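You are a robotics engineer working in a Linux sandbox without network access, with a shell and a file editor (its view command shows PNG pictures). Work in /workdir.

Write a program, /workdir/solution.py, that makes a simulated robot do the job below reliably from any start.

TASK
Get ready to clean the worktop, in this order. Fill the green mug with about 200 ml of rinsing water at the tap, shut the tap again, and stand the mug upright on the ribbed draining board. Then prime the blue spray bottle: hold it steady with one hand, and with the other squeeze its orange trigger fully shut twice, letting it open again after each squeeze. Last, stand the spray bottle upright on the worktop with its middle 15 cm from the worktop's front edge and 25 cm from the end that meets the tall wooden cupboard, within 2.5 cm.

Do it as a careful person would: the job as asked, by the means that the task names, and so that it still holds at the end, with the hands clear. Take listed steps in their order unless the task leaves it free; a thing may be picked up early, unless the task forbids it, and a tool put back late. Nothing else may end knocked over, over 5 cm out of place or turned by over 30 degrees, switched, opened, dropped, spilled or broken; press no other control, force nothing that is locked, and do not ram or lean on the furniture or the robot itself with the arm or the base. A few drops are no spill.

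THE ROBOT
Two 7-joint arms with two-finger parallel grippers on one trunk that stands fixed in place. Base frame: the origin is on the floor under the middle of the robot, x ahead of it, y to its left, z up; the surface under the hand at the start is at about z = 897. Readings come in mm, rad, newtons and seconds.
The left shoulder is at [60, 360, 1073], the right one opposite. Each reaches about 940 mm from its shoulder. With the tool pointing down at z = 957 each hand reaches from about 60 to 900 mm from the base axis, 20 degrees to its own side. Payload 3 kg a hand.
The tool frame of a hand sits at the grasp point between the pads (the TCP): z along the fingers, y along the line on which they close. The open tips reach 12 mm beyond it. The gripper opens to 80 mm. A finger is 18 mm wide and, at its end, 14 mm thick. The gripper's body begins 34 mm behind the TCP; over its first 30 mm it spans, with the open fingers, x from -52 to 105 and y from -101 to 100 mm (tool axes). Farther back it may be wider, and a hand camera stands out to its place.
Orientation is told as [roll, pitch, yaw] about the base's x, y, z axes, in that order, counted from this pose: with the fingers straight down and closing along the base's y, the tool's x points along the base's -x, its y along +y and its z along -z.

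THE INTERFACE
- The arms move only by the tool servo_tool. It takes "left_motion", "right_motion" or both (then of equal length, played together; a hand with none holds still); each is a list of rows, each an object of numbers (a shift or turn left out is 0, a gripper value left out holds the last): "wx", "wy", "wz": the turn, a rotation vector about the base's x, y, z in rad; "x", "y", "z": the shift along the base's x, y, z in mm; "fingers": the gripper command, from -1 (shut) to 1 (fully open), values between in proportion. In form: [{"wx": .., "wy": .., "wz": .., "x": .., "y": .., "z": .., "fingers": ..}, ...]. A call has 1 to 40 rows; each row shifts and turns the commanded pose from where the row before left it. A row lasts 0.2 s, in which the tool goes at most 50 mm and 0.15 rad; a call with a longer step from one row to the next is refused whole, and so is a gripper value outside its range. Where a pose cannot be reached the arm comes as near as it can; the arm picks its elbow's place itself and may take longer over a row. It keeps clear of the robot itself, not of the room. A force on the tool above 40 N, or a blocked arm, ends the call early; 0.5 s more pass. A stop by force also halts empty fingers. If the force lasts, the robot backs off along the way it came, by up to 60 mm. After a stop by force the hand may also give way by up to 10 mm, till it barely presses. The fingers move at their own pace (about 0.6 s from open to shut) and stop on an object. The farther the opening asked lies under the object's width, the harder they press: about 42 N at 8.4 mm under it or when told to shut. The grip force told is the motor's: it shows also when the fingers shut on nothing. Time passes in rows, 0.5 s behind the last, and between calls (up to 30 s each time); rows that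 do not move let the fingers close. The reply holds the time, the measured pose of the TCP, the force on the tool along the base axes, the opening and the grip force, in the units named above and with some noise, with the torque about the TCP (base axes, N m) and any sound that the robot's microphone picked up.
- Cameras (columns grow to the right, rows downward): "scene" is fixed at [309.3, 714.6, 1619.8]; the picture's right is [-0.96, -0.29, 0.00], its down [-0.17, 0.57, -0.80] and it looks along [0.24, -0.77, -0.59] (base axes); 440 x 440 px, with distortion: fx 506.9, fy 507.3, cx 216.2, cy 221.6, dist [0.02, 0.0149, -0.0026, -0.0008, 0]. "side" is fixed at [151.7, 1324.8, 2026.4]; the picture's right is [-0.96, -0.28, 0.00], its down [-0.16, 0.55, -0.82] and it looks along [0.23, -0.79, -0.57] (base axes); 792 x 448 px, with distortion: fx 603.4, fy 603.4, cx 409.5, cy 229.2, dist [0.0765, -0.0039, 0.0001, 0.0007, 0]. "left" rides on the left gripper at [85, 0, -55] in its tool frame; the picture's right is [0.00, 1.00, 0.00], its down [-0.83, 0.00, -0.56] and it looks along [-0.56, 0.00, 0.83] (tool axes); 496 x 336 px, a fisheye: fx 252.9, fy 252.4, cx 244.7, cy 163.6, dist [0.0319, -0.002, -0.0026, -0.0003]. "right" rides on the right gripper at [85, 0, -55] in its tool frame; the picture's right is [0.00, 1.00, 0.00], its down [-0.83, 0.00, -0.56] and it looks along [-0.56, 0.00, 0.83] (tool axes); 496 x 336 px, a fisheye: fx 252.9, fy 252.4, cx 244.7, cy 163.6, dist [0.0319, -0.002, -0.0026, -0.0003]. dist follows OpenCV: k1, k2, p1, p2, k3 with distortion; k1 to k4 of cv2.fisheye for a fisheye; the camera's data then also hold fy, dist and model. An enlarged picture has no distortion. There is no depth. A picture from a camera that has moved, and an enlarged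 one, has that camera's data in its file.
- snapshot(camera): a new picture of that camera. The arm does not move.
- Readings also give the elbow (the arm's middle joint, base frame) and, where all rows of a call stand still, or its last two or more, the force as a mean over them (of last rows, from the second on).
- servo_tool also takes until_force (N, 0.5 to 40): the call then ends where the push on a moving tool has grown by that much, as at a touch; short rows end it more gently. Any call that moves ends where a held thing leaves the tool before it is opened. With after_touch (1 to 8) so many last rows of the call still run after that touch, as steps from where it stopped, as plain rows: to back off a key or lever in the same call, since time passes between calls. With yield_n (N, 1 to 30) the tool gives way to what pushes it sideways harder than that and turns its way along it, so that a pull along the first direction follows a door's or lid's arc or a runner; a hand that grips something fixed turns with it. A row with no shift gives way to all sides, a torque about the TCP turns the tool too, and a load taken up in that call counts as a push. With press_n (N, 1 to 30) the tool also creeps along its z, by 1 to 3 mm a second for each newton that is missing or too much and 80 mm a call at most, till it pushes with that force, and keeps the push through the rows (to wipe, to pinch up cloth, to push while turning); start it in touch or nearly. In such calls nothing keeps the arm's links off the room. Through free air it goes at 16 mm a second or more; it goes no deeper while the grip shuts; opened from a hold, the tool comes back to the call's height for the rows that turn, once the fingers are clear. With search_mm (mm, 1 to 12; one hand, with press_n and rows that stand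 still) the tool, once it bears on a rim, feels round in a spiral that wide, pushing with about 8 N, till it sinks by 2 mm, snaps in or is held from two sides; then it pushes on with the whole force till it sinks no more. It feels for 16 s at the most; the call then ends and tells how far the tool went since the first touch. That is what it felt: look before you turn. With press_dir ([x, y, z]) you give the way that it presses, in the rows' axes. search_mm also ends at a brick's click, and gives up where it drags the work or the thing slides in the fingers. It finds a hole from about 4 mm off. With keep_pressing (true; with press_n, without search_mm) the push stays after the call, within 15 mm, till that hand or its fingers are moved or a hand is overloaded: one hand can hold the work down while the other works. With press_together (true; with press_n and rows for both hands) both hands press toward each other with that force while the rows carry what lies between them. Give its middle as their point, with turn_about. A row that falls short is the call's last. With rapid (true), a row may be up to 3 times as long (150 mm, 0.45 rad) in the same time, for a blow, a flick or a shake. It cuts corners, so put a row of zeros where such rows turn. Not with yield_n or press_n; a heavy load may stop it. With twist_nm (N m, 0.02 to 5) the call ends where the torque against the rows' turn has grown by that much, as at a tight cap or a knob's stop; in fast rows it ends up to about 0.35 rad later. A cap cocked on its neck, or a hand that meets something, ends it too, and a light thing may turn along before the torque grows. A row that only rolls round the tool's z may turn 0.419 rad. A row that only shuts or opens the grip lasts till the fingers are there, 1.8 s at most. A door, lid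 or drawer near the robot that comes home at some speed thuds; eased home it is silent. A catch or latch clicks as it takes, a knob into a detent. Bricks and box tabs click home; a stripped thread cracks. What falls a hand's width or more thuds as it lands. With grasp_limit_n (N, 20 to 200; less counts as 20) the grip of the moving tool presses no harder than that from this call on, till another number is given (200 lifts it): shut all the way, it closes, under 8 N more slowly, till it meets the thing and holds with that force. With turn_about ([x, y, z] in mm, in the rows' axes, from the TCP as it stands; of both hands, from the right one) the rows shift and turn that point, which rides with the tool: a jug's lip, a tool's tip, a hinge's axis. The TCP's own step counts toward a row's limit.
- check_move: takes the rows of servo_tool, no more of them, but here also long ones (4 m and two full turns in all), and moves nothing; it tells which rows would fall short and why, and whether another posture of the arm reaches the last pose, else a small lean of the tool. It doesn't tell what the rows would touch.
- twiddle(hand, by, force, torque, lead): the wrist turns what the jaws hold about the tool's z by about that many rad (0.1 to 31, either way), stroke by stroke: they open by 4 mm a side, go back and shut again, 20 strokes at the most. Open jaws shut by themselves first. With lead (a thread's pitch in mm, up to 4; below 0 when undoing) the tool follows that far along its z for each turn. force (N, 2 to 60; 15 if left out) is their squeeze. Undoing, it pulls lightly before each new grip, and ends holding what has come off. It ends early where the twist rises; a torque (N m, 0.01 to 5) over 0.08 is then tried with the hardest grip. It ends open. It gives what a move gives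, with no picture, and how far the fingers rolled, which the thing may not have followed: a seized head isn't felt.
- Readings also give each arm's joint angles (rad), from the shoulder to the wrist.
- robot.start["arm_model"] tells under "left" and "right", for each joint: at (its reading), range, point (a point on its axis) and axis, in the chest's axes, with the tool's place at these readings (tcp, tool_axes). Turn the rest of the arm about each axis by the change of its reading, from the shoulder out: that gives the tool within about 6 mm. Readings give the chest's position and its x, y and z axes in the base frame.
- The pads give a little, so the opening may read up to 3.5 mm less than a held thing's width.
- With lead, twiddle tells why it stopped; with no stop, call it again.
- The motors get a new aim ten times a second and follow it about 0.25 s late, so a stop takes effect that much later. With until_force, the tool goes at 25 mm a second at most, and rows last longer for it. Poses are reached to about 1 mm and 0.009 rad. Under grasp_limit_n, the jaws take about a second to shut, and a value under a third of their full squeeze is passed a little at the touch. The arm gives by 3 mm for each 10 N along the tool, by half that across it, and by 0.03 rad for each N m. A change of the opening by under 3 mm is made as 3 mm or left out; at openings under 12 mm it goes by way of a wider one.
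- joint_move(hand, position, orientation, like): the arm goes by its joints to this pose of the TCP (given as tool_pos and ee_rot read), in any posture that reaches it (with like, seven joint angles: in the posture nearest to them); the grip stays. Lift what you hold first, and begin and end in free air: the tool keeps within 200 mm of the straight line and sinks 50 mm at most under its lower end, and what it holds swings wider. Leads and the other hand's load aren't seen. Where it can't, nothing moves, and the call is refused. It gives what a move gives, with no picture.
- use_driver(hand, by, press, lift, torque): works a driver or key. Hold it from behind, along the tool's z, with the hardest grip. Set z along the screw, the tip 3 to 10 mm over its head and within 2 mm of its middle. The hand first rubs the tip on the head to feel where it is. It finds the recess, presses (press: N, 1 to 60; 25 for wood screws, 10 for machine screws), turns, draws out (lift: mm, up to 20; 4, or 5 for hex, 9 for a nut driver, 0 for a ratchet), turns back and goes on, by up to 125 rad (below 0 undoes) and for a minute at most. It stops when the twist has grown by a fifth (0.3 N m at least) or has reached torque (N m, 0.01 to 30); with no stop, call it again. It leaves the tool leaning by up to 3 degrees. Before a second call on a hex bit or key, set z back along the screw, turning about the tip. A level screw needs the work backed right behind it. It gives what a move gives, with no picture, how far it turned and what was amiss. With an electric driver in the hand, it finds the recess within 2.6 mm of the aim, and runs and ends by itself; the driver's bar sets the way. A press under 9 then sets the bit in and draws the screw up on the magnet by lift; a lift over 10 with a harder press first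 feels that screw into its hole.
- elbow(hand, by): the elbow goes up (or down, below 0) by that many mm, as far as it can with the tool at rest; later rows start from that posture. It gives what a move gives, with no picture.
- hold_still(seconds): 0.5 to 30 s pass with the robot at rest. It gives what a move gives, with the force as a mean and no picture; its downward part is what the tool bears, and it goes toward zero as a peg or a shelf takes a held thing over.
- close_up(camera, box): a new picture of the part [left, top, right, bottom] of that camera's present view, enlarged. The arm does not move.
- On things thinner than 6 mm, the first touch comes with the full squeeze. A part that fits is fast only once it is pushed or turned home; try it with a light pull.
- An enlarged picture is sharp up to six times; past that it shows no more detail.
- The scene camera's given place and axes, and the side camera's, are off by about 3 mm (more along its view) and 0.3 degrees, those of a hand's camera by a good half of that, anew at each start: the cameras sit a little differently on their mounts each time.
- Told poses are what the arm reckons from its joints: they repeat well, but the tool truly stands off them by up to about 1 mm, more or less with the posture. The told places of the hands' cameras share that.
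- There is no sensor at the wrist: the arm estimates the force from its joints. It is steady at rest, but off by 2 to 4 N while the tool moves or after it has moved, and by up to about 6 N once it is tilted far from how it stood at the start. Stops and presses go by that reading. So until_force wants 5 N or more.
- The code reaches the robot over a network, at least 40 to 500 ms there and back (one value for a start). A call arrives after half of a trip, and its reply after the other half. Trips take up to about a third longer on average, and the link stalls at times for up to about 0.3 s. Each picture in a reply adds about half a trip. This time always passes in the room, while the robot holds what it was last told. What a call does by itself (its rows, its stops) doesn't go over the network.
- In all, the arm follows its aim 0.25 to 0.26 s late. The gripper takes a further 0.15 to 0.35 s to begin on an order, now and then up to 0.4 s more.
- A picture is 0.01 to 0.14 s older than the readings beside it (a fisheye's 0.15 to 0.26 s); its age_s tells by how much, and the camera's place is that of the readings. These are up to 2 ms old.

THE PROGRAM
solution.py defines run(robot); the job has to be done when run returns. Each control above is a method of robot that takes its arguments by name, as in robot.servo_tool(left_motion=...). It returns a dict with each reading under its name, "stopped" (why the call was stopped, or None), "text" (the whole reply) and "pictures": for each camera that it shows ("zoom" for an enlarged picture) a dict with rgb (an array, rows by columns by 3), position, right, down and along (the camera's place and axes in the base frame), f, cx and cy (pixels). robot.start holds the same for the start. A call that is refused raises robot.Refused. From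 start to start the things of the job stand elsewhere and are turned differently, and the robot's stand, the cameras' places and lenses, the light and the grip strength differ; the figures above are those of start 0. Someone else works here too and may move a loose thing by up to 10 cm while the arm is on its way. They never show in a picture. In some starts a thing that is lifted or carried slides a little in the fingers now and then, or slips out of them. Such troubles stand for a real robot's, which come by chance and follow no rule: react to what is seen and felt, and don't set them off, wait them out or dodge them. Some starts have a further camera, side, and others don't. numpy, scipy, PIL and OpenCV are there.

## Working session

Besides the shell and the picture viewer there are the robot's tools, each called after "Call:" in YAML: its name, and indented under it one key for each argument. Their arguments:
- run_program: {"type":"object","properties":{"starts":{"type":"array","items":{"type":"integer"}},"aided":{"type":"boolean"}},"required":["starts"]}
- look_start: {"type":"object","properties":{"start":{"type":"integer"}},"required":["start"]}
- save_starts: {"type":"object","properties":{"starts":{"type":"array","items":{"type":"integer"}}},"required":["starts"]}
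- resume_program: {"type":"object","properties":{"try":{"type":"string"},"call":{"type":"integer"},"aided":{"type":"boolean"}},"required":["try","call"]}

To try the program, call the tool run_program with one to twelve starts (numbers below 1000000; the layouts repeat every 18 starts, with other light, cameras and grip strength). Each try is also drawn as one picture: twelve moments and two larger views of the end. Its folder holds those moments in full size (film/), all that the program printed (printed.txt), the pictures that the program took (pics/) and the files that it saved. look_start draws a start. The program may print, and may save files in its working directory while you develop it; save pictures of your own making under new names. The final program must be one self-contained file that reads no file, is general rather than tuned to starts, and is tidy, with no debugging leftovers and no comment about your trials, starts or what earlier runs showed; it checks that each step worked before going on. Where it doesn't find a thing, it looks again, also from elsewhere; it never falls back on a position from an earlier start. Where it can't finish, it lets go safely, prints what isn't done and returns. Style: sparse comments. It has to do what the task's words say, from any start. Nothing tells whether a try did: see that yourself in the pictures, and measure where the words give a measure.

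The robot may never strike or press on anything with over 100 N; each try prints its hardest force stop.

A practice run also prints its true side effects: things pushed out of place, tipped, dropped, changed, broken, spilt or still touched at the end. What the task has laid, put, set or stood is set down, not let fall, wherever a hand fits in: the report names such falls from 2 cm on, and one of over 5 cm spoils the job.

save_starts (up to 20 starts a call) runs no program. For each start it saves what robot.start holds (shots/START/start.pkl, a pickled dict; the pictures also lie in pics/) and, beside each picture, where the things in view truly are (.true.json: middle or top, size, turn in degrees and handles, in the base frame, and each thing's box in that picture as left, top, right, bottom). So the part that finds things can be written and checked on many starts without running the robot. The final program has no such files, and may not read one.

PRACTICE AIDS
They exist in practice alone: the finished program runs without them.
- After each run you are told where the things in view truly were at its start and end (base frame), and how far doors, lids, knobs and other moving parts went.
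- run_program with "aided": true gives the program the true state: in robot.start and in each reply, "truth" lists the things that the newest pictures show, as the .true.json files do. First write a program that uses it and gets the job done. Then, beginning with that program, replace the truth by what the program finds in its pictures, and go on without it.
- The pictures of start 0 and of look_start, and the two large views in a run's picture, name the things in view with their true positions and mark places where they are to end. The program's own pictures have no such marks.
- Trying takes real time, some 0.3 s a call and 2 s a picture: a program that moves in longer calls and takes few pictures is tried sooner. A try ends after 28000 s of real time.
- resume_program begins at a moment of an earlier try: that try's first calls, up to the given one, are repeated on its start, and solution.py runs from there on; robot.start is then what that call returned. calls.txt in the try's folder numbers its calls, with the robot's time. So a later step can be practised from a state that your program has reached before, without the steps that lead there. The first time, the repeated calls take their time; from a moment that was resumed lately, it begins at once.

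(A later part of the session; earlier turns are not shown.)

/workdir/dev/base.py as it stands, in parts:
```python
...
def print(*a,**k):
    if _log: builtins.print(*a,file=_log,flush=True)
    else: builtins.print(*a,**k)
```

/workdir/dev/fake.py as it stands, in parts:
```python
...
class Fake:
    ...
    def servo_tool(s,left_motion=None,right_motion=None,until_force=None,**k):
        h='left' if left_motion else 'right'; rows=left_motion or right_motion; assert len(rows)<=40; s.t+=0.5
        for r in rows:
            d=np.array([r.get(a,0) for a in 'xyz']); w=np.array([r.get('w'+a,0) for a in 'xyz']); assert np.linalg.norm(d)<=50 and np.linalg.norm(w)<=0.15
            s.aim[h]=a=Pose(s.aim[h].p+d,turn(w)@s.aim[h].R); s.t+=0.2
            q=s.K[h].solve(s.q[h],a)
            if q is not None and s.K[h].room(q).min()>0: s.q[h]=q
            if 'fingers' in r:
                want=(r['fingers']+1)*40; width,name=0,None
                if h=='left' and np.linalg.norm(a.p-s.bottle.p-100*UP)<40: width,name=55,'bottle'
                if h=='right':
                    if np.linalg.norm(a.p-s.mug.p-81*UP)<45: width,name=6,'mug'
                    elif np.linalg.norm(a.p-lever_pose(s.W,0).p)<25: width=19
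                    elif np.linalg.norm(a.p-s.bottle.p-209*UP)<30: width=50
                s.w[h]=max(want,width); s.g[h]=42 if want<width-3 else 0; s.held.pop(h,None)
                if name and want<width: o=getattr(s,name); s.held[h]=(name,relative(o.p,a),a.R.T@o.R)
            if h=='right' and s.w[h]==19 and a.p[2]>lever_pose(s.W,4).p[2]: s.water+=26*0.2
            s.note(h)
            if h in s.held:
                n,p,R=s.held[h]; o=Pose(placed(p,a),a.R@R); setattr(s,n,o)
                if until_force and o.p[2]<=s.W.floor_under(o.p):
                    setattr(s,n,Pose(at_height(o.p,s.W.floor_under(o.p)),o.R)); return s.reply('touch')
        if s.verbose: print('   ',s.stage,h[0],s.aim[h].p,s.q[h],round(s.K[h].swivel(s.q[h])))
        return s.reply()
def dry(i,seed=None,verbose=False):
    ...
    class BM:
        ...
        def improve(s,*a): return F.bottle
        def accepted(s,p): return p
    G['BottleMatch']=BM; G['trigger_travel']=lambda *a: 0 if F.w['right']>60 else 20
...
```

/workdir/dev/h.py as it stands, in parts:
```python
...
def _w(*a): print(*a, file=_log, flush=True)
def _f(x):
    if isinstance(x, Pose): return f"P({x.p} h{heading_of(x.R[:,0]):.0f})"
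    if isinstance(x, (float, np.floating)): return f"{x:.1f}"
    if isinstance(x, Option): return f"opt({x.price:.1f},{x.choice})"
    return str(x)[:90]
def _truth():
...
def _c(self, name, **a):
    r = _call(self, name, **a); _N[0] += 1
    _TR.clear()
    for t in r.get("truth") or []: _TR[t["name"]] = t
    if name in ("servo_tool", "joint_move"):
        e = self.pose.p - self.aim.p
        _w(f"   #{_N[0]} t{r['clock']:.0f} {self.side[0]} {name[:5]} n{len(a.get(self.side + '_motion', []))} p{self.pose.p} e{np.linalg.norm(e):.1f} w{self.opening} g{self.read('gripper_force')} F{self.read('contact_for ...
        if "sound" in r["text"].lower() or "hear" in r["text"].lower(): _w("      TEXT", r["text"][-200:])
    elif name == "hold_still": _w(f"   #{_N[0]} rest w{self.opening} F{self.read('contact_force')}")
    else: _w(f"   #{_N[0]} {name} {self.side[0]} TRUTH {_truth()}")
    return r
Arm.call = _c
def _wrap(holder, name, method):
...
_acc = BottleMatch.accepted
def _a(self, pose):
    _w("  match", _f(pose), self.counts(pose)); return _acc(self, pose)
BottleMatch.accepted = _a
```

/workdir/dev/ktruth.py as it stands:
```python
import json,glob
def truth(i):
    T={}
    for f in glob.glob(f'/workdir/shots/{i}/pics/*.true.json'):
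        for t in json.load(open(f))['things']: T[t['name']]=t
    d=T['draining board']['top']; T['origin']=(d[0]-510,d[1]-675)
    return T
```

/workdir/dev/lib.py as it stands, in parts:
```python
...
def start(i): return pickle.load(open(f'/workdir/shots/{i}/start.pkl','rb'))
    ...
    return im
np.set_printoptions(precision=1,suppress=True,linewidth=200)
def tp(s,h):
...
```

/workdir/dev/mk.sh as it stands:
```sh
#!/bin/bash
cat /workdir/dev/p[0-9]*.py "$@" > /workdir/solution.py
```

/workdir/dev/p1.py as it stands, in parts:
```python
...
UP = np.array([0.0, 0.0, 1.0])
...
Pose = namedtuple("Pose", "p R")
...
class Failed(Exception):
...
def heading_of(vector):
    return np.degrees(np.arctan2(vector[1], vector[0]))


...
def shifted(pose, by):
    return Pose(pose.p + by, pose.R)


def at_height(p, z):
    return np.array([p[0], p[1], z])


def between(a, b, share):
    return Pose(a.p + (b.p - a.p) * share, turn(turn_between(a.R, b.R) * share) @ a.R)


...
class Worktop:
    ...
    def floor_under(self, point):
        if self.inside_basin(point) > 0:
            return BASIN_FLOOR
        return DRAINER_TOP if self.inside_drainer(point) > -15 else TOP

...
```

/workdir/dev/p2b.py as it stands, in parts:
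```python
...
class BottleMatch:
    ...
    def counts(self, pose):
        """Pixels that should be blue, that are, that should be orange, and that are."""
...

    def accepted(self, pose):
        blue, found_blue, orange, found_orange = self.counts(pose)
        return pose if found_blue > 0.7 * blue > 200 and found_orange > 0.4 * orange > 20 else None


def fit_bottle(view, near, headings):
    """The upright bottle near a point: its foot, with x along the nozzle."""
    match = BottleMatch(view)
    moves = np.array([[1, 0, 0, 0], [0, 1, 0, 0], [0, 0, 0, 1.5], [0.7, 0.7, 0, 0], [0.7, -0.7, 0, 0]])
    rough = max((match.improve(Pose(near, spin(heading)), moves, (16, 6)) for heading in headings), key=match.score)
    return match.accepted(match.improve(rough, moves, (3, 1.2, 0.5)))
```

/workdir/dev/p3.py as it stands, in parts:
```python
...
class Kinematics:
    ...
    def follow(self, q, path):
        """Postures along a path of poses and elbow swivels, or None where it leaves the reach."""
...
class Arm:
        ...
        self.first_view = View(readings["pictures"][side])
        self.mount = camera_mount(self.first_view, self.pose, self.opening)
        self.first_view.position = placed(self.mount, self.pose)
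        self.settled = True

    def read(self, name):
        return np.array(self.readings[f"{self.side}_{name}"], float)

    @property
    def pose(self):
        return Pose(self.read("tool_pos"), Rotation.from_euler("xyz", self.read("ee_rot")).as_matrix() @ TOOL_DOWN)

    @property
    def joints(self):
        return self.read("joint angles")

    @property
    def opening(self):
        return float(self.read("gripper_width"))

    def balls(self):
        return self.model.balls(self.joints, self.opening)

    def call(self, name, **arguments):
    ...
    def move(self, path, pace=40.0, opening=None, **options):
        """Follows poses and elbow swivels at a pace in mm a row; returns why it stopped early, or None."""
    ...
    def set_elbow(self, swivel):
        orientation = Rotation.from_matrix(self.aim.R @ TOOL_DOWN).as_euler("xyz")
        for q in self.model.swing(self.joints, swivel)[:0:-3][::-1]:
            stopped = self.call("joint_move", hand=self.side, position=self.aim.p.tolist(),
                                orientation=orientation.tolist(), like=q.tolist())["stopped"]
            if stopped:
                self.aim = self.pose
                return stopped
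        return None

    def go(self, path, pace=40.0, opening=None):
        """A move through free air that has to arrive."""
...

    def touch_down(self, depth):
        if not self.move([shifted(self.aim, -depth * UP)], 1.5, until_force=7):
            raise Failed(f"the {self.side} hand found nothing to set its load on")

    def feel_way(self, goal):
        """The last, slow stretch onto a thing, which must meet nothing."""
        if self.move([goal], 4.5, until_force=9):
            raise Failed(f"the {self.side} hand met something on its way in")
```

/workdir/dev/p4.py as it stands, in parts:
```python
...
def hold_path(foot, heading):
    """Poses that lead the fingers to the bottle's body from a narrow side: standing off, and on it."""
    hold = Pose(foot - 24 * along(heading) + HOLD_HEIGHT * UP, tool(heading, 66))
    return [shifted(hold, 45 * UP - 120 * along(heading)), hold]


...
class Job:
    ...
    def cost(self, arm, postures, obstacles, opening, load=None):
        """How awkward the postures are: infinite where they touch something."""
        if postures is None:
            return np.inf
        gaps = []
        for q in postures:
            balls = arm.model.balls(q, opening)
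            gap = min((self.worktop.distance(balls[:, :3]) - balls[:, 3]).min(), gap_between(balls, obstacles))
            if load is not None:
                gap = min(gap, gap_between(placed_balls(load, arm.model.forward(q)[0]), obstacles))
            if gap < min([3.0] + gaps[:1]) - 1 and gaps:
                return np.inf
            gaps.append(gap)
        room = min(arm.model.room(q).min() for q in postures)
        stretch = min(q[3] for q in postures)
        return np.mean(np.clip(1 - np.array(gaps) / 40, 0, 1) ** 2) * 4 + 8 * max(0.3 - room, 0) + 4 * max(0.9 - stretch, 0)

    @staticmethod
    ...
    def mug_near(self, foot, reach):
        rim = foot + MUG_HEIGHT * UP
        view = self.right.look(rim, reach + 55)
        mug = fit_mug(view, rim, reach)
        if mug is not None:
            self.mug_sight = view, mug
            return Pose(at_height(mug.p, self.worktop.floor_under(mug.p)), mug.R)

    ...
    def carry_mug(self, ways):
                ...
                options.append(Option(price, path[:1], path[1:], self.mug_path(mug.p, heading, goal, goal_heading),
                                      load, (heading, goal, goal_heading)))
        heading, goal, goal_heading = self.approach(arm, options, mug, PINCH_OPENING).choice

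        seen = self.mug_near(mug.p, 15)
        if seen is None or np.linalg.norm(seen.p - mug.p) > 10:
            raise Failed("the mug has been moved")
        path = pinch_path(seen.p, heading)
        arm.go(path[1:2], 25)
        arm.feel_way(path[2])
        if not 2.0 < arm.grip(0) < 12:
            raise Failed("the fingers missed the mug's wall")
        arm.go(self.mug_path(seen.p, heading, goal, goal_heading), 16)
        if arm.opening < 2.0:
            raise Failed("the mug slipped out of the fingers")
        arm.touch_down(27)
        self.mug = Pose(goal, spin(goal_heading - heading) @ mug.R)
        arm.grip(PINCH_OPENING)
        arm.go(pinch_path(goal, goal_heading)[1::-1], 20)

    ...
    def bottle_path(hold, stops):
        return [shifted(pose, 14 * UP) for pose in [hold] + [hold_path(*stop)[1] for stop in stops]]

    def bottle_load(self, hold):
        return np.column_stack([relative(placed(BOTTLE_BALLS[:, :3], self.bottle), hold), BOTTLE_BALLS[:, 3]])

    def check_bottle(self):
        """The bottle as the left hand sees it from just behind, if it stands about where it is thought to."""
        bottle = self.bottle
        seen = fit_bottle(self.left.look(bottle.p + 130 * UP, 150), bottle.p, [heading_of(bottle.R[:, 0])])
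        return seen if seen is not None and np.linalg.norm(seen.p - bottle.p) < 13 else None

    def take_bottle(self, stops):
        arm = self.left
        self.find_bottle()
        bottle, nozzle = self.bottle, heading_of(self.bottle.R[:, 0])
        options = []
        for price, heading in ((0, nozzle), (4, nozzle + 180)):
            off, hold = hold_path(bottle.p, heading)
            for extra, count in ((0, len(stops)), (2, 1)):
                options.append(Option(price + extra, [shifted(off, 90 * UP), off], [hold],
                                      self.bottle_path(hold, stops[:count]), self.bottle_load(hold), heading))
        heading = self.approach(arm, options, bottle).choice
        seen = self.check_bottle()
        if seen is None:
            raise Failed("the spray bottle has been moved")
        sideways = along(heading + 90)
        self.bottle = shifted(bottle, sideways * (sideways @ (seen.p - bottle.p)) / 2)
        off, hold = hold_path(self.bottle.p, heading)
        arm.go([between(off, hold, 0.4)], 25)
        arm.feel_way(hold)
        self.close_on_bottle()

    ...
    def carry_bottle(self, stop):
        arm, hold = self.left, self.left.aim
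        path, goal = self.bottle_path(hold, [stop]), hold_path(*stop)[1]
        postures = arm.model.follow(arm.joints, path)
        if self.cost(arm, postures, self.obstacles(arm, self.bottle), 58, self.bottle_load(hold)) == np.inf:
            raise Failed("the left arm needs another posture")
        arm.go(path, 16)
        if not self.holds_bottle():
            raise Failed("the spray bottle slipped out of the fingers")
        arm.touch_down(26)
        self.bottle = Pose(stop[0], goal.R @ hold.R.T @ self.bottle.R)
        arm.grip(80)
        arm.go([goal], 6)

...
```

```bash
cd /workdir; export OMP_NUM_THREADS=1; python - <<'E'
import sys; sys.path.insert(0,'dev')
from lib import *
s=start(0)
np.set_printoptions(precision=2)
for h in ('left','right'): print(h,np.array(s['arm_model'][h]['range']).tolist())
E
sed -i 's/np.set_printoptions(precision=1/np.set_printoptions(precision=1/' dev/lib.py
(time python dev/fake.py 0 7v) 2>&1 | cut -c1-130 | awk '{k=$1" "$2; if (k!=p) print; p=k}' | tail -42
```

```text
left [[-2.86234, 2.86234], [-1.72788, 1.72788], [-2.86234, 2.86234], [0.10472, 3.03687], [-2.86234, 2.86234], [-0.57596, 3.12414], [-3.64774, 2.07694]]
right [[-2.86234, 2.86234], [-1.72788, 1.72788], [-2.86234, 2.86234], [0.10472, 3.03687], [-2.86234, 2.86234], [-0.57596, 3.12414], [-3.64774, 2.07694]]
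     l [ 330.  380. 1290.] [ 0.3 -1.  -0.3  2.3 -0.   1.6 -0.8] -35
     r [ 390. -190. 1320.] [ 0.2 -0.5  0.2  1.9  0.1  1.8  0.4] -9
    fimug r [ 390. -190. 1320.] [ 0.2 -0.5  0.2  1.9  0.1  1.8  0.4] -9
    fibot l [ 330.  380. 1290.] [ 0.3 -1.  -0.3  2.3 -0.   1.6 -0.8] -35
    tabot l [ 491.   308.5 1045. ] [ 1.2 -0.7 -1.4  2.5  0.5  1.  -2. ] -42
    brbot l [ 465.  384. 1014.] [ 1.1 -0.7 -1.5  2.5  0.4  1.1 -2.1] -42
    fitap r [ 769.3 -101.7 1177.9] [ 0.2  0.4  0.2  1.3  0.1  1.  -0.5] 4
    fimug r [ 425.8 -258.1 1242.4] [ 0.3 -0.3 -0.1  2.   0.1  1.8  0.3] 2
    camug r [ 314.8 -224.  1086. ] [ 0.2 -0.9  0.5  2.8 -0.1  1.3  1.7] -33
    fimug r [ 646.9 -149.2 1075.5] [ 0.7  0.1 -0.3  1.9  0.   0.9  0.2] -3
    rutap r [ 798.8    2.6 1081.7] [ 0.9  0.7 -0.6  1.5 -0.3  0.2  0.8] -19
    fimug r [ 646.9 -149.2 1075.5] [ 0.6  0.1 -0.3  1.9  0.   0.9  0.2] -2
    rutap r [ 798.8    2.6 1081.7] [ 0.9  0.6 -0.5  1.5 -0.4  0.2  0.8] -17
    fimug r [ 646.9 -149.2 1075.5] [ 0.5  0.1 -0.2  1.9 -0.   0.9  0.2] -1
    camug r [ 717.1 -224.6  942. ] [ 0.2  0.4  0.   2.1  0.4  0.2 -0.6] 0
    fimug r [ 613.7  133.3 1187.3] [ 1.6  0.7 -1.2  1.4  0.7  1.2 -0.1] -43
     r [ 380. -150. 1300.] [ 2.6  0.9 -2.5  2.1  0.5  1.6  0.1] -55
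    brbot l [ 469.2   53.6 1014. ] [ 2.  -0.7 -1.5  2.5  0.8  0.6 -2.1] -42
7 0 FAIL the right arm has no clear way t159 n66 cpu23 [(-65, 40), (25, 25)] [490. 657.] furn7(r:camug) tap12(r:camug) arm182(r:ca

real	0m23.020s
user	0m22.949s
sys	0m0.052s
```

```bash
cd /workdir; ls runs/008_start0; grep -n "joint" runs/008_start0/log.txt | head -5; head -c 1500 runs/008_start0/printed.txt; grep -n -A12 "^bring_bottle" runs/008_start0/log.txt | cut -c1-170 | head -5; grep -n -B1 -A1 "until\|touch\|push" runs/008_start0/log.txt | cut -c1-220 | head -40
```

```text
calls.txt
film
film.png
log.txt
pics
printed.txt
solution.py
224:   #127 t232 r joint n0 p[ 652.4  107.7 1211.4] e0.1 w80.0 g0.1 F[ 0.3  0.5 -0.4] q[ 0.9  0.7 -0.4  0.7  0.2  1.6  0.4] 
225:   #128 t234 r joint n0 p[ 652.7  107.6 1211.3] e0.4 w80.0 g0.1 F[-0.5 -0.2 -0.4] q[ 0.7  0.7  0.   0.7 -0.1  1.5  0.5] 
244:right joints allow a turn about the tool's z of: [2.793, -2.618]
255:right joints allow a turn about the tool's z of: [2.793, -2.618]
Trying the spray bottle again: the spray bottle has been moved
Trying the spray bottle again: the spray bottle has been moved
Trying the mug again: the fingers missed the mug's wall
Done: 203 ml
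18:bring_bottle
19-take_bottle
20-find_bottle
21-   #9 t14 l servo n3 p[ 329.9  380.4 1289.7] e0.5 w80.0 g0.0 F[ 0.5  1.1 -0.9] q[ 0.6 -1.1 -0.4  2.3 -0.2  1.6 -0.6] 
22-  approach -> opt(0.0,None) cpu0.0
```

```bash
cd /workdir; sed -n '/^squeeze_twice/,/^place_bottle/p' runs/008_start0/log.txt | cut -c1-150; grep -n "TRUTH mug" runs/008_start0/log.txt | cut -c1-90 | head -12; ls runs/008_start0/pics | head -5
```

```text
squeeze_twice
   #135 t256 r servo n28 p[ 371.6   29.5 1108.9] e0.6 w80.0 g0.0 F[ 0.5 -0.2 -1. ] q[ 0.8 -0.2  0.4  2.5 -1.5  1.3 -0.9] 
  approach -> opt(0.0,None) cpu0.0
   #136 rest w80.0 F[ 0.6 -0.2 -1. ]
   #137 close_up r TRUTH mug [759.9 124.  941. ] h174 t1 bot [ 462.5   37.5 1035. ] h-99 t0 trig -0.0
  match P([462.6  37.1 899.3] h-100) [11446, 11030, 12457, 8350]
   #138 t262 r servo n19 p[ 456.9   22.3 1108.6] e0.3 w80.0 g0.2 F[1.5 1.3 1.4] q[ 0.7 -0.1  0.3  2.4 -1.7  1.2 -0.9] 
   #139 t263 r servo n1 p[ 457.2   22.  1108.6] e0.5 w67.0 g0.1 F[1.3 1.  1.2] q[ 0.7 -0.1  0.3  2.4 -1.7  1.2 -0.9] 
   #140 t264 r servo n4 p[ 458.    27.5 1108.6] e0.4 w52.5 g42.4 F[-0.5 -2.   0.3] q[ 0.7 -0.1  0.3  2.4 -1.7  1.2 -0.9] 
      TEXT 1394.1]
right joints allow a turn about the tool's z of: [2.793, -2.618]
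chest position: [-0.2, -0.2, 1073.0]
chest axes: [[1.0, 0.0, 0.0001], [0.0, 1.0, 0.0001], [-0.0001, -0.0001, 1.0]]
heard: click
   #141 t265 r servo n1 p[ 457.9   27.6 1108.6] e0.4 w52.5 g41.4 F[ 0.1 -2.1  0.1] q[ 0.7 -0.1  0.3  2.4 -1.7  1.2 -0.9] 
   #142 rest w52.5 F[ 0.  -2.   0.3]
   #143 t268 r servo n2 p[ 456.4   22.4 1108.6] e0.6 w80.0 g0.0 F[ 0.6  0.8 -0.3] q[ 0.7 -0.1  0.3  2.4 -1.6  1.2 -0.9] 
   #144 rest w80.0 F[ 0.6  0.9 -0.4]
   #145 t270 r servo n1 p[ 456.3   22.3 1108.6] e0.7 w67.0 g0.1 F[ 0.6  0.8 -0.3] q[ 0.7 -0.1  0.3  2.4 -1.6  1.2 -0.9] 
   #146 t272 r servo n4 p[ 458.1   27.6 1108.6] e0.4 w52.5 g42.0 F[ 0.5 -2.2 -0.6] q[ 0.7 -0.1  0.3  2.4 -1.7  1.2 -0.9] 
      TEXT 83.9, -302.0, 1393.9]
right joints allow a turn about the tool's z of: [2.793, -2.618]
chest position: [-0.1, -0.1, 1073.0]
chest axes: [[1.0, 0.0, 0.0], [0.0, 1.0, 0.0], [0.0, 0.0, 1.0]]
heard: click
   #147 t272 r servo n1 p[ 458.    27.6 1108.5] e0.3 w52.5 g42.4 F[ 0.6 -2.  -0.7] q[ 0.7 -0.1  0.3  2.4 -1.7  1.2 -0.9] 
   #148 rest w52.5 F[ 0.6 -2.1 -0.7]
   #149 t275 r servo n2 p[ 456.7   22.5 1108.4] e0.3 w80.0 g0.0 F[ 0.2  0.  -1.4] q[ 0.7 -0.1  0.3  2.4 -1.7  1.2 -0.9] 
   #150 rest w80.0 F[ 0.1 -0.1 -1.4]
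   #151 t282 r servo n23 p[ 328.2   37.8 1218.9] e0.5 w80.0 g0.0 F[ 0.5  0.6 -1.2] q[ 0.9 -0.4  0.3  2.2 -0.4  1.2 -0.2] 
   #152 t285 r servo n13 p[ 309.3 -330.5 1360. ] e0.6 w80.0 g0.1 F[-0.4  2.5  0.3] q[ 0.5 -0.8 -0.2  2.  -0.1  1.9  0.3] 
  approach -> opt(0.0,None) cpu0.0
place_bottle
8:   #4 snapshot r TRUTH mug [ 388.3 -220.1  947. ] h-123 t0 bot [ 489.     4.5 1035. ] h-
14:   #7 snapshot r TRUTH mug [ 388.3 -220.1  947. ] h-123 t0 bot [ 489.     4.5 1035. ] h
16:   #8 close_up r TRUTH mug [ 388.3 -220.1  947. ] h-123 t0 bot [ 489.     4.5 1035. ] h
24:   #11 snapshot l TRUTH mug [ 388.3 -220.1  947. ] h-123 t0 bot [ 489.     4.5 1035. ] 
29:   #14 close_up l TRUTH mug [ 388.3 -220.1  947. ] h-123 t0 bot [ 489.     4.5 1035. ] 
35:   #17 close_up l TRUTH mug [ 388.3 -220.1  947. ] h-123 t0 bot [ 489.     4.5 1035. ] 
47:   #22 snapshot l TRUTH mug [ 388.3 -220.1  947. ] h-123 t0 bot [ 489.     4.5 1035. ] 
52:   #25 close_up l TRUTH mug [ 388.3 -220.1  947. ] h-123 t0 bot [ 489.     4.5 1035. ] 
58:   #28 close_up l TRUTH mug [ 388.3 -220.1  947. ] h-123 t0 bot [ 489.     4.5 1035. ] 
70:   #33 snapshot l TRUTH mug [ 388.3 -220.1  947. ] h-123 t0 bot [ 489.     4.5 1035. ] 
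75:   #36 close_up l TRUTH mug [ 388.3 -220.1  947. ] h-123 t0 bot [ 489.     4.5 1035. ] 
81:   #39 close_up l TRUTH mug [ 388.3 -220.1  947. ] h-123 t0 bot [ 489.     4.5 1035. ] 
000_left.json
000_left.png
000_right.json
000_right.png
000_scene.json
```

```bash
cd /workdir; python - <<'E'
import re
def sub(f,a,b,n=1):
    s=open(f).read(); assert s.count(a)>=1,(f,a); open(f,'w').write(s.replace(a,b) if n==0 else s.replace(a,b,n))
p2b,p3,p4,h='dev/p2b.py','dev/p3.py','dev/p4.py','dev/h.py'
sub(p2b,'''    def accepted(self, pose):
        blue, found_blue, orange, found_orange = self.counts(pose)
        return pose if found_blue > 0.7 * blue > 200 and found_orange > 0.4 * orange > 20 else None
''','''    def accepted(self, pose, orange_share=0.4):
        blue, found_blue, orange, found_orange = self.counts(pose)
        return pose if found_blue > 0.7 * blue > 200 and found_orange >= orange_share * orange else None
''')
sub(p2b,"def fit_bottle(view, near, headings):","def fit_bottle(view, near, headings, orange_share=0.4):")
sub(p2b,"(3, 1.2, 0.5)))","(3, 1.2, 0.5)), orange_share)")
sub(p4,"bottle.p, [heading_of(bottle.R[:, 0])])","bottle.p, [heading_of(bottle.R[:, 0])], 0)")
sub(p3,'''    def touch_down(self, depth):
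        if not self.move([shifted(self.aim, -depth * UP)], 1.5, until_force=7):
            raise Failed(f"the {self.side} hand found nothing to set its load on")
''','''    def touch_down(self, drop):
        """Lowers the load until it bears; a touch that comes early counts when a second push confirms it."""
        level = self.aim.p[2] - drop
        for _ in range(4):
            before = self.pose.p[2]
            if not self.move([Pose(at_height(self.aim.p, level - 14), self.aim.R)], 1.5, until_force=8):
                break
            if not self.holding:
                raise Failed(f"the {self.side} hand lost its load")
            if self.pose.p[2] < level + 3 or before - self.pose.p[2] < 3.5:
                return
        raise Failed(f"the {self.side} hand found nothing to set its load on")
''')
sub(p3,'''    def balls(self):
        return self.model.balls(self.joints, self.opening)
''','''    @property
    def holding(self):
        return self.opening > 2 and self.read("gripper_force") > 10

    def balls(self):
        return self.model.balls(self.joints, self.opening)
''')
sub(p3,"swivel)[:0:-3][::-1]:","swivel)[:0:-1 if self.holding else -3][::-1]:")
sub(p4,"arm.touch_down(27)","arm.touch_down(15)")
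sub(p4,"arm.touch_down(26)","arm.touch_down(14)")
sub(p4,'''        return np.mean(np.clip(1 - np.array(gaps) / 40, 0, 1) ** 2) * 4 + 8 * max(0.3 - room, 0) + 4 * max(0.9 - stretch, 0)
''','''        twist = max(abs(q[2]) for q in postures)
        return (4 * np.mean(np.clip(1 - np.array(gaps) / 40, 0, 1) ** 2) + 8 * max(0.3 - room, 0)
                + 4 * max(0.9 - stretch, 0) + 1.5 * max(twist - 1.0, 0))
''')
sub(p4,'''        arm.go(path[1:2], 25)
        arm.feel_way(path[2])
''','''        arm.go(path[1:2], 25)
        self.mug_near(seen.p, 15)
        arm.feel_way(path[2])
''')
sub(p4,'''        arm.go([between(off, hold, 0.4)], 25)
''','''        arm.go([between(off, hold, 0.5)], 25)
        self.check_bottle()
''')
sub(p4,'''        path, goal = self.bottle_path(hold, [stop]), hold_path(*stop)[1]
        postures = arm.model.follow(arm.joints, path)
        if self.cost(arm, postures, self.obstacles(arm, self.bottle), 58, self.bottle_load(hold)) == np.inf:
            raise Failed("the left arm needs another posture")
        arm.go(path, 16)
''','''        path, goal = self.bottle_path(hold, [stop]), hold_path(*stop)[1]
        obstacles, load = self.obstacles(arm, self.bottle), self.bottle_load(hold)
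        cost, path = min(((price + self.cost(arm, arm.model.follow(arm.joints, first + path), obstacles, 58, load),
                           first + path) for price, first in ((0, []), (1.5, [0]), (1.5, [-25]), (1.5, [25]))),
                         key=lambda entry: entry[0])
        if cost == np.inf:
            raise Failed("the left arm needs another posture")
        arm.go(path, 16)
''')
sub(h,'''def _a(self, pose):
    _w("  match", _f(pose), self.counts(pose)); return _acc(self, pose)
''','''def _a(self, pose, *a):
    _w("  match", _f(pose), self.counts(pose)); return _acc(self, pose, *a)
''')
sub(h,'''        if "sound" in r["text"].lower() or "hear" in r["text"].lower(): _w("      TEXT", r["text"][-200:])
''','')
sub(h,'''    else: _w(f"   #{_N[0]} {name} {self.side[0]} TRUTH {_truth()}")
''','''    else: _w(f"   #{_N[0]} {name} {self.side[0]} TRUTH {_truth()}")
    if "heard" in r["text"]: _w("      HEARD", repr(r.get("heard")), r["text"][r["text"].index("heard"):][:80].strip())
''')
open(h,'a').write('''import pickle as _pickle, inspect as _inspect
_views = []; _look = Arm.look
def _l(self, *a):
    v = _look(self, *a)
    _views.append(dict(n=_N[0], by=[f.function for f in _inspect.stack()[1:7] if f.function != "g"], args=a, position=v.position, axes=v.axes, focal=v.focal, centre=v.centre,
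                       fisheye=v.fisheye, rgb=cv2.imencode(".png", v.rgb.astype(np.uint8))[1], truth=dict(_TR), hand=tuple(self.pose)))
    return v
Arm.look = _l
_run = run
def run(robot):
    try: _run(robot)
    finally: _pickle.dump(_views, open("views.pkl", "wb"))
''')
sub('dev/fake.py',"def accepted(s,p): return p","def accepted(s,p,*a): return p")
sub('dev/fake.py',"if until_force and o.p[2]<=s.W.floor_under(o.p):","if until_force and o.p[2]<=s.W.floor_under(o.p)+0.01:")
E
export OMP_NUM_THREADS=1
(python dev/fake.py 0 0 2 4 6 8 10 12 14 16 > /tmp/a.txt 2>&1 &  python dev/fake.py 0 1 3 5 7 9 11 13 15 17 > /tmp/b.txt 2>&1; wait); cat /tmp/a.txt /tmp/b.txt | cut -c1-230
```

```text
Trying the spray bottle again: the left arm needs another posture
0 0 ok t221 n96 cpu3 [(100, 40), (40, 40)] [510. 675.] furn18(l:lego) tap13(r:camug) arm22(r:sqtwi) room32(r:camug) q467(r:fimug) mast28(l:brbot) mug112(l:lego) bot96(r:) load37(r:camug)
2 0 ok t209 n93 cpu3 [(100, 40), (25, 25)] [510. 675.] furn7(r:) tap12(r:camug) arm22(r:sqtwi) room30(l:tabot) q486(r:camug) mast40(l:tabot) mug119(l:brbot) bot96(r:) load37(r:camug)
4 0 ok t198 n86 cpu2 [(55, 40), (25, 25)] [510. 675.] furn19(r:camug) tap12(r:camug) arm22(r:sqtwi) room27(r:camug) q486(r:camug) mast49(r:sqtwi) mug127(l:brbot) bot96(r:) load37(r:camug)
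6 0 ok t211 n94 cpu8 [(70, 40), (25, 25)] [490. 657.] furn19(r:camug) tap12(r:camug) arm22(r:sqtwi) room6(l:plbot) q481(r:camug) mast43(r:sqtwi) mug110(l:brbot) bot97(r:) load37(r:camug)
8 0 ok t199 n88 cpu11 [(55, 40), (25, 25)] [490. 657.] furn6(r:) tap12(r:camug) arm22(r:sqtwi) room28(l:plbot) q481(r:camug) mast42(r:sqtwi) mug138(l:brbot) bot97(r:) load2(r:camug)
10 0 ok t198 n87 cpu3 [(115, 40), (25, 25)] [510. 675.] furn17(r:) tap12(r:camug) arm22(r:sqtwi) room30(l:plbot) q486(r:camug) mast41(l:brbot) mug121(l:brbot) bot96(r:) load37(r:camug)
12 0 ok t201 n86 cpu4 [(175, 40), (40, 25)] [510. 675.] furn19(l:brbot) tap13(r:camug) arm22(r:sqtwi) room30(l:plbot) q487(r:camug) mast48(l:brbot) mug128(l:brbot) bot96(r:) load37(r:camug)
14 0 ok t195 n86 cpu11 [(145, 40), (40, 40)] [455. 625.] furn19(l:brbot) tap13(r:camug) arm22(r:sqtwi) room37(l:plbot) q465(r:rutap) mast53(r:sqtwi) mug130(l:brbot) bot96(r:) load37(r:camug)
16 0 ok t198 n88 cpu5 [(55, 40), (40, 40)] [470. 639.] furn18(r:fitap) tap13(r:camug) arm22(r:sqtwi) room27(r:camug) q477(r:fimug) mast43(r:sqtwi) mug102(l:brbot) bot97(r:) load37(r:camug)
1 0 ok t200 n86 cpu8 [(175, 40), (40, 25)] [490. 657.] furn16(r:camug) tap13(r:camug) arm22(r:sqtwi) room29(l:plbot) q482(r:camug) mast48(r:sqtwi) mug117(l:brbot) bot97(r:) load37(r:camug)
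3 0 ok t210 n94 cpu8 [(130, 40), (25, 25)] [490. 657.] furn8(r:) tap12(r:camug) arm20(r:sqtwi) room33(l:tabot) q482(r:camug) mast18(l:brbot) mug111(l:brbot) bot97(r:) load37(r:camug)
5 0 ok t195 n86 cpu7 [(145, 40), (40, 25)] [490. 657.] furn-5(l:) tap13(r:camug) arm22(r:sqtwi) room28(l:plbot) q483(r:camug) mast48(r:sqtwi) mug115(l:brbot) bot97(r:) load37(r:camug)
7 0 ok t201 n87 cpu23 [(-65, 40), (25, 25)] [490. 657.] furn7(r:camug) tap12(r:camug) arm22(r:sqtwi) room11(r:camug) q483(r:camug) mast46(r:sqtwi) mug105(l:brbot) bot97(r:) load37(r:camug)
9 0 ok t197 n87 cpu8 [(175, 40), (40, 25)] [490. 657.] furn16(r:camug) tap13(r:camug) arm22(r:sqtwi) room31(l:plbot) q482(r:camug) mast48(r:sqtwi) mug117(l:brbot) bot97(r:) load37(r:camug)
11 0 ok t195 n87 cpu5 [(85, 40), (40, 25)] [490. 657.] furn18(r:fitap) tap13(r:camug) arm22(r:sqtwi) room33(l:plbot) q482(r:camug) mast48(r:sqtwi) mug116(l:brbot) bot97(r:) load37(r:camug)
13 0 ok t197 n86 cpu3 [(85, 40), (25, 25)] [510. 675.] furn16(r:) tap12(r:camug) arm22(r:sqtwi) room29(r:camug) q486(r:camug) mast46(l:brbot) mug153(l:brbot) bot96(r:) load28(r:camug)
15 0 ok t194 n87 cpu6 [(-20, 40), (25, 25)] [490. 657.] furn19(r:camug) tap12(r:camug) arm22(r:sqtwi) room30(r:camug) q483(r:camug) mast32(r:camug) mug138(l:brbot) bot97(r:) load12(r:camug)
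17 0 ok t195 n85 cpu7 [(40, 40), (40, 40)] [470. 639.] furn19(l:brbot) tap13(r:camug) arm22(r:sqtwi) room35(r:camug) q463(r:fimug) mast31(l:brbot) mug122(l:brbot) bot96(r:) load34(r:camug)
```

```bash
cd /workdir; dev/mk.sh dev/h.py; python -c "import ast;ast.parse(open('solution.py').read())"; cat > dev/sum.py <<'E'
import sys,glob,re
for d in sorted(glob.glob(f'/workdir/runs/{sys.argv[1]}_start*'),key=lambda d:int(d.split('start')[-1])):
    try: L=open(d+'/log.txt').read().split('\n')
    except FileNotFoundError: print(d,'no log'); continue
    g=lambda k:[l.split('->')[1].split()[0] for l in L if k+' ->' in l]
    print(d.split('/')[-1],'water',*g('water_in'),'| swing',*g('swing_of'),'| clicks',sum('click' in l for l in L if 'HEARD' in l))
    seen=None
    for l in L:
        if l.startswith('!'):
            m=l.split(':',1)[1]
            if m!=seen: print('    ',l[:150])
            seen=m
        elif l.startswith('   #') and 'servo' in l:
            seen=None
            t=l.rsplit(']',1)[1].strip()
            if t and 'push' not in t and 'touch' not in t: print('    ',l.split()[0],t[:130])
        elif 'HEARD' in l and 'click' not in l: print('  ',l[:100])
E
```

```text
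(no output)
```

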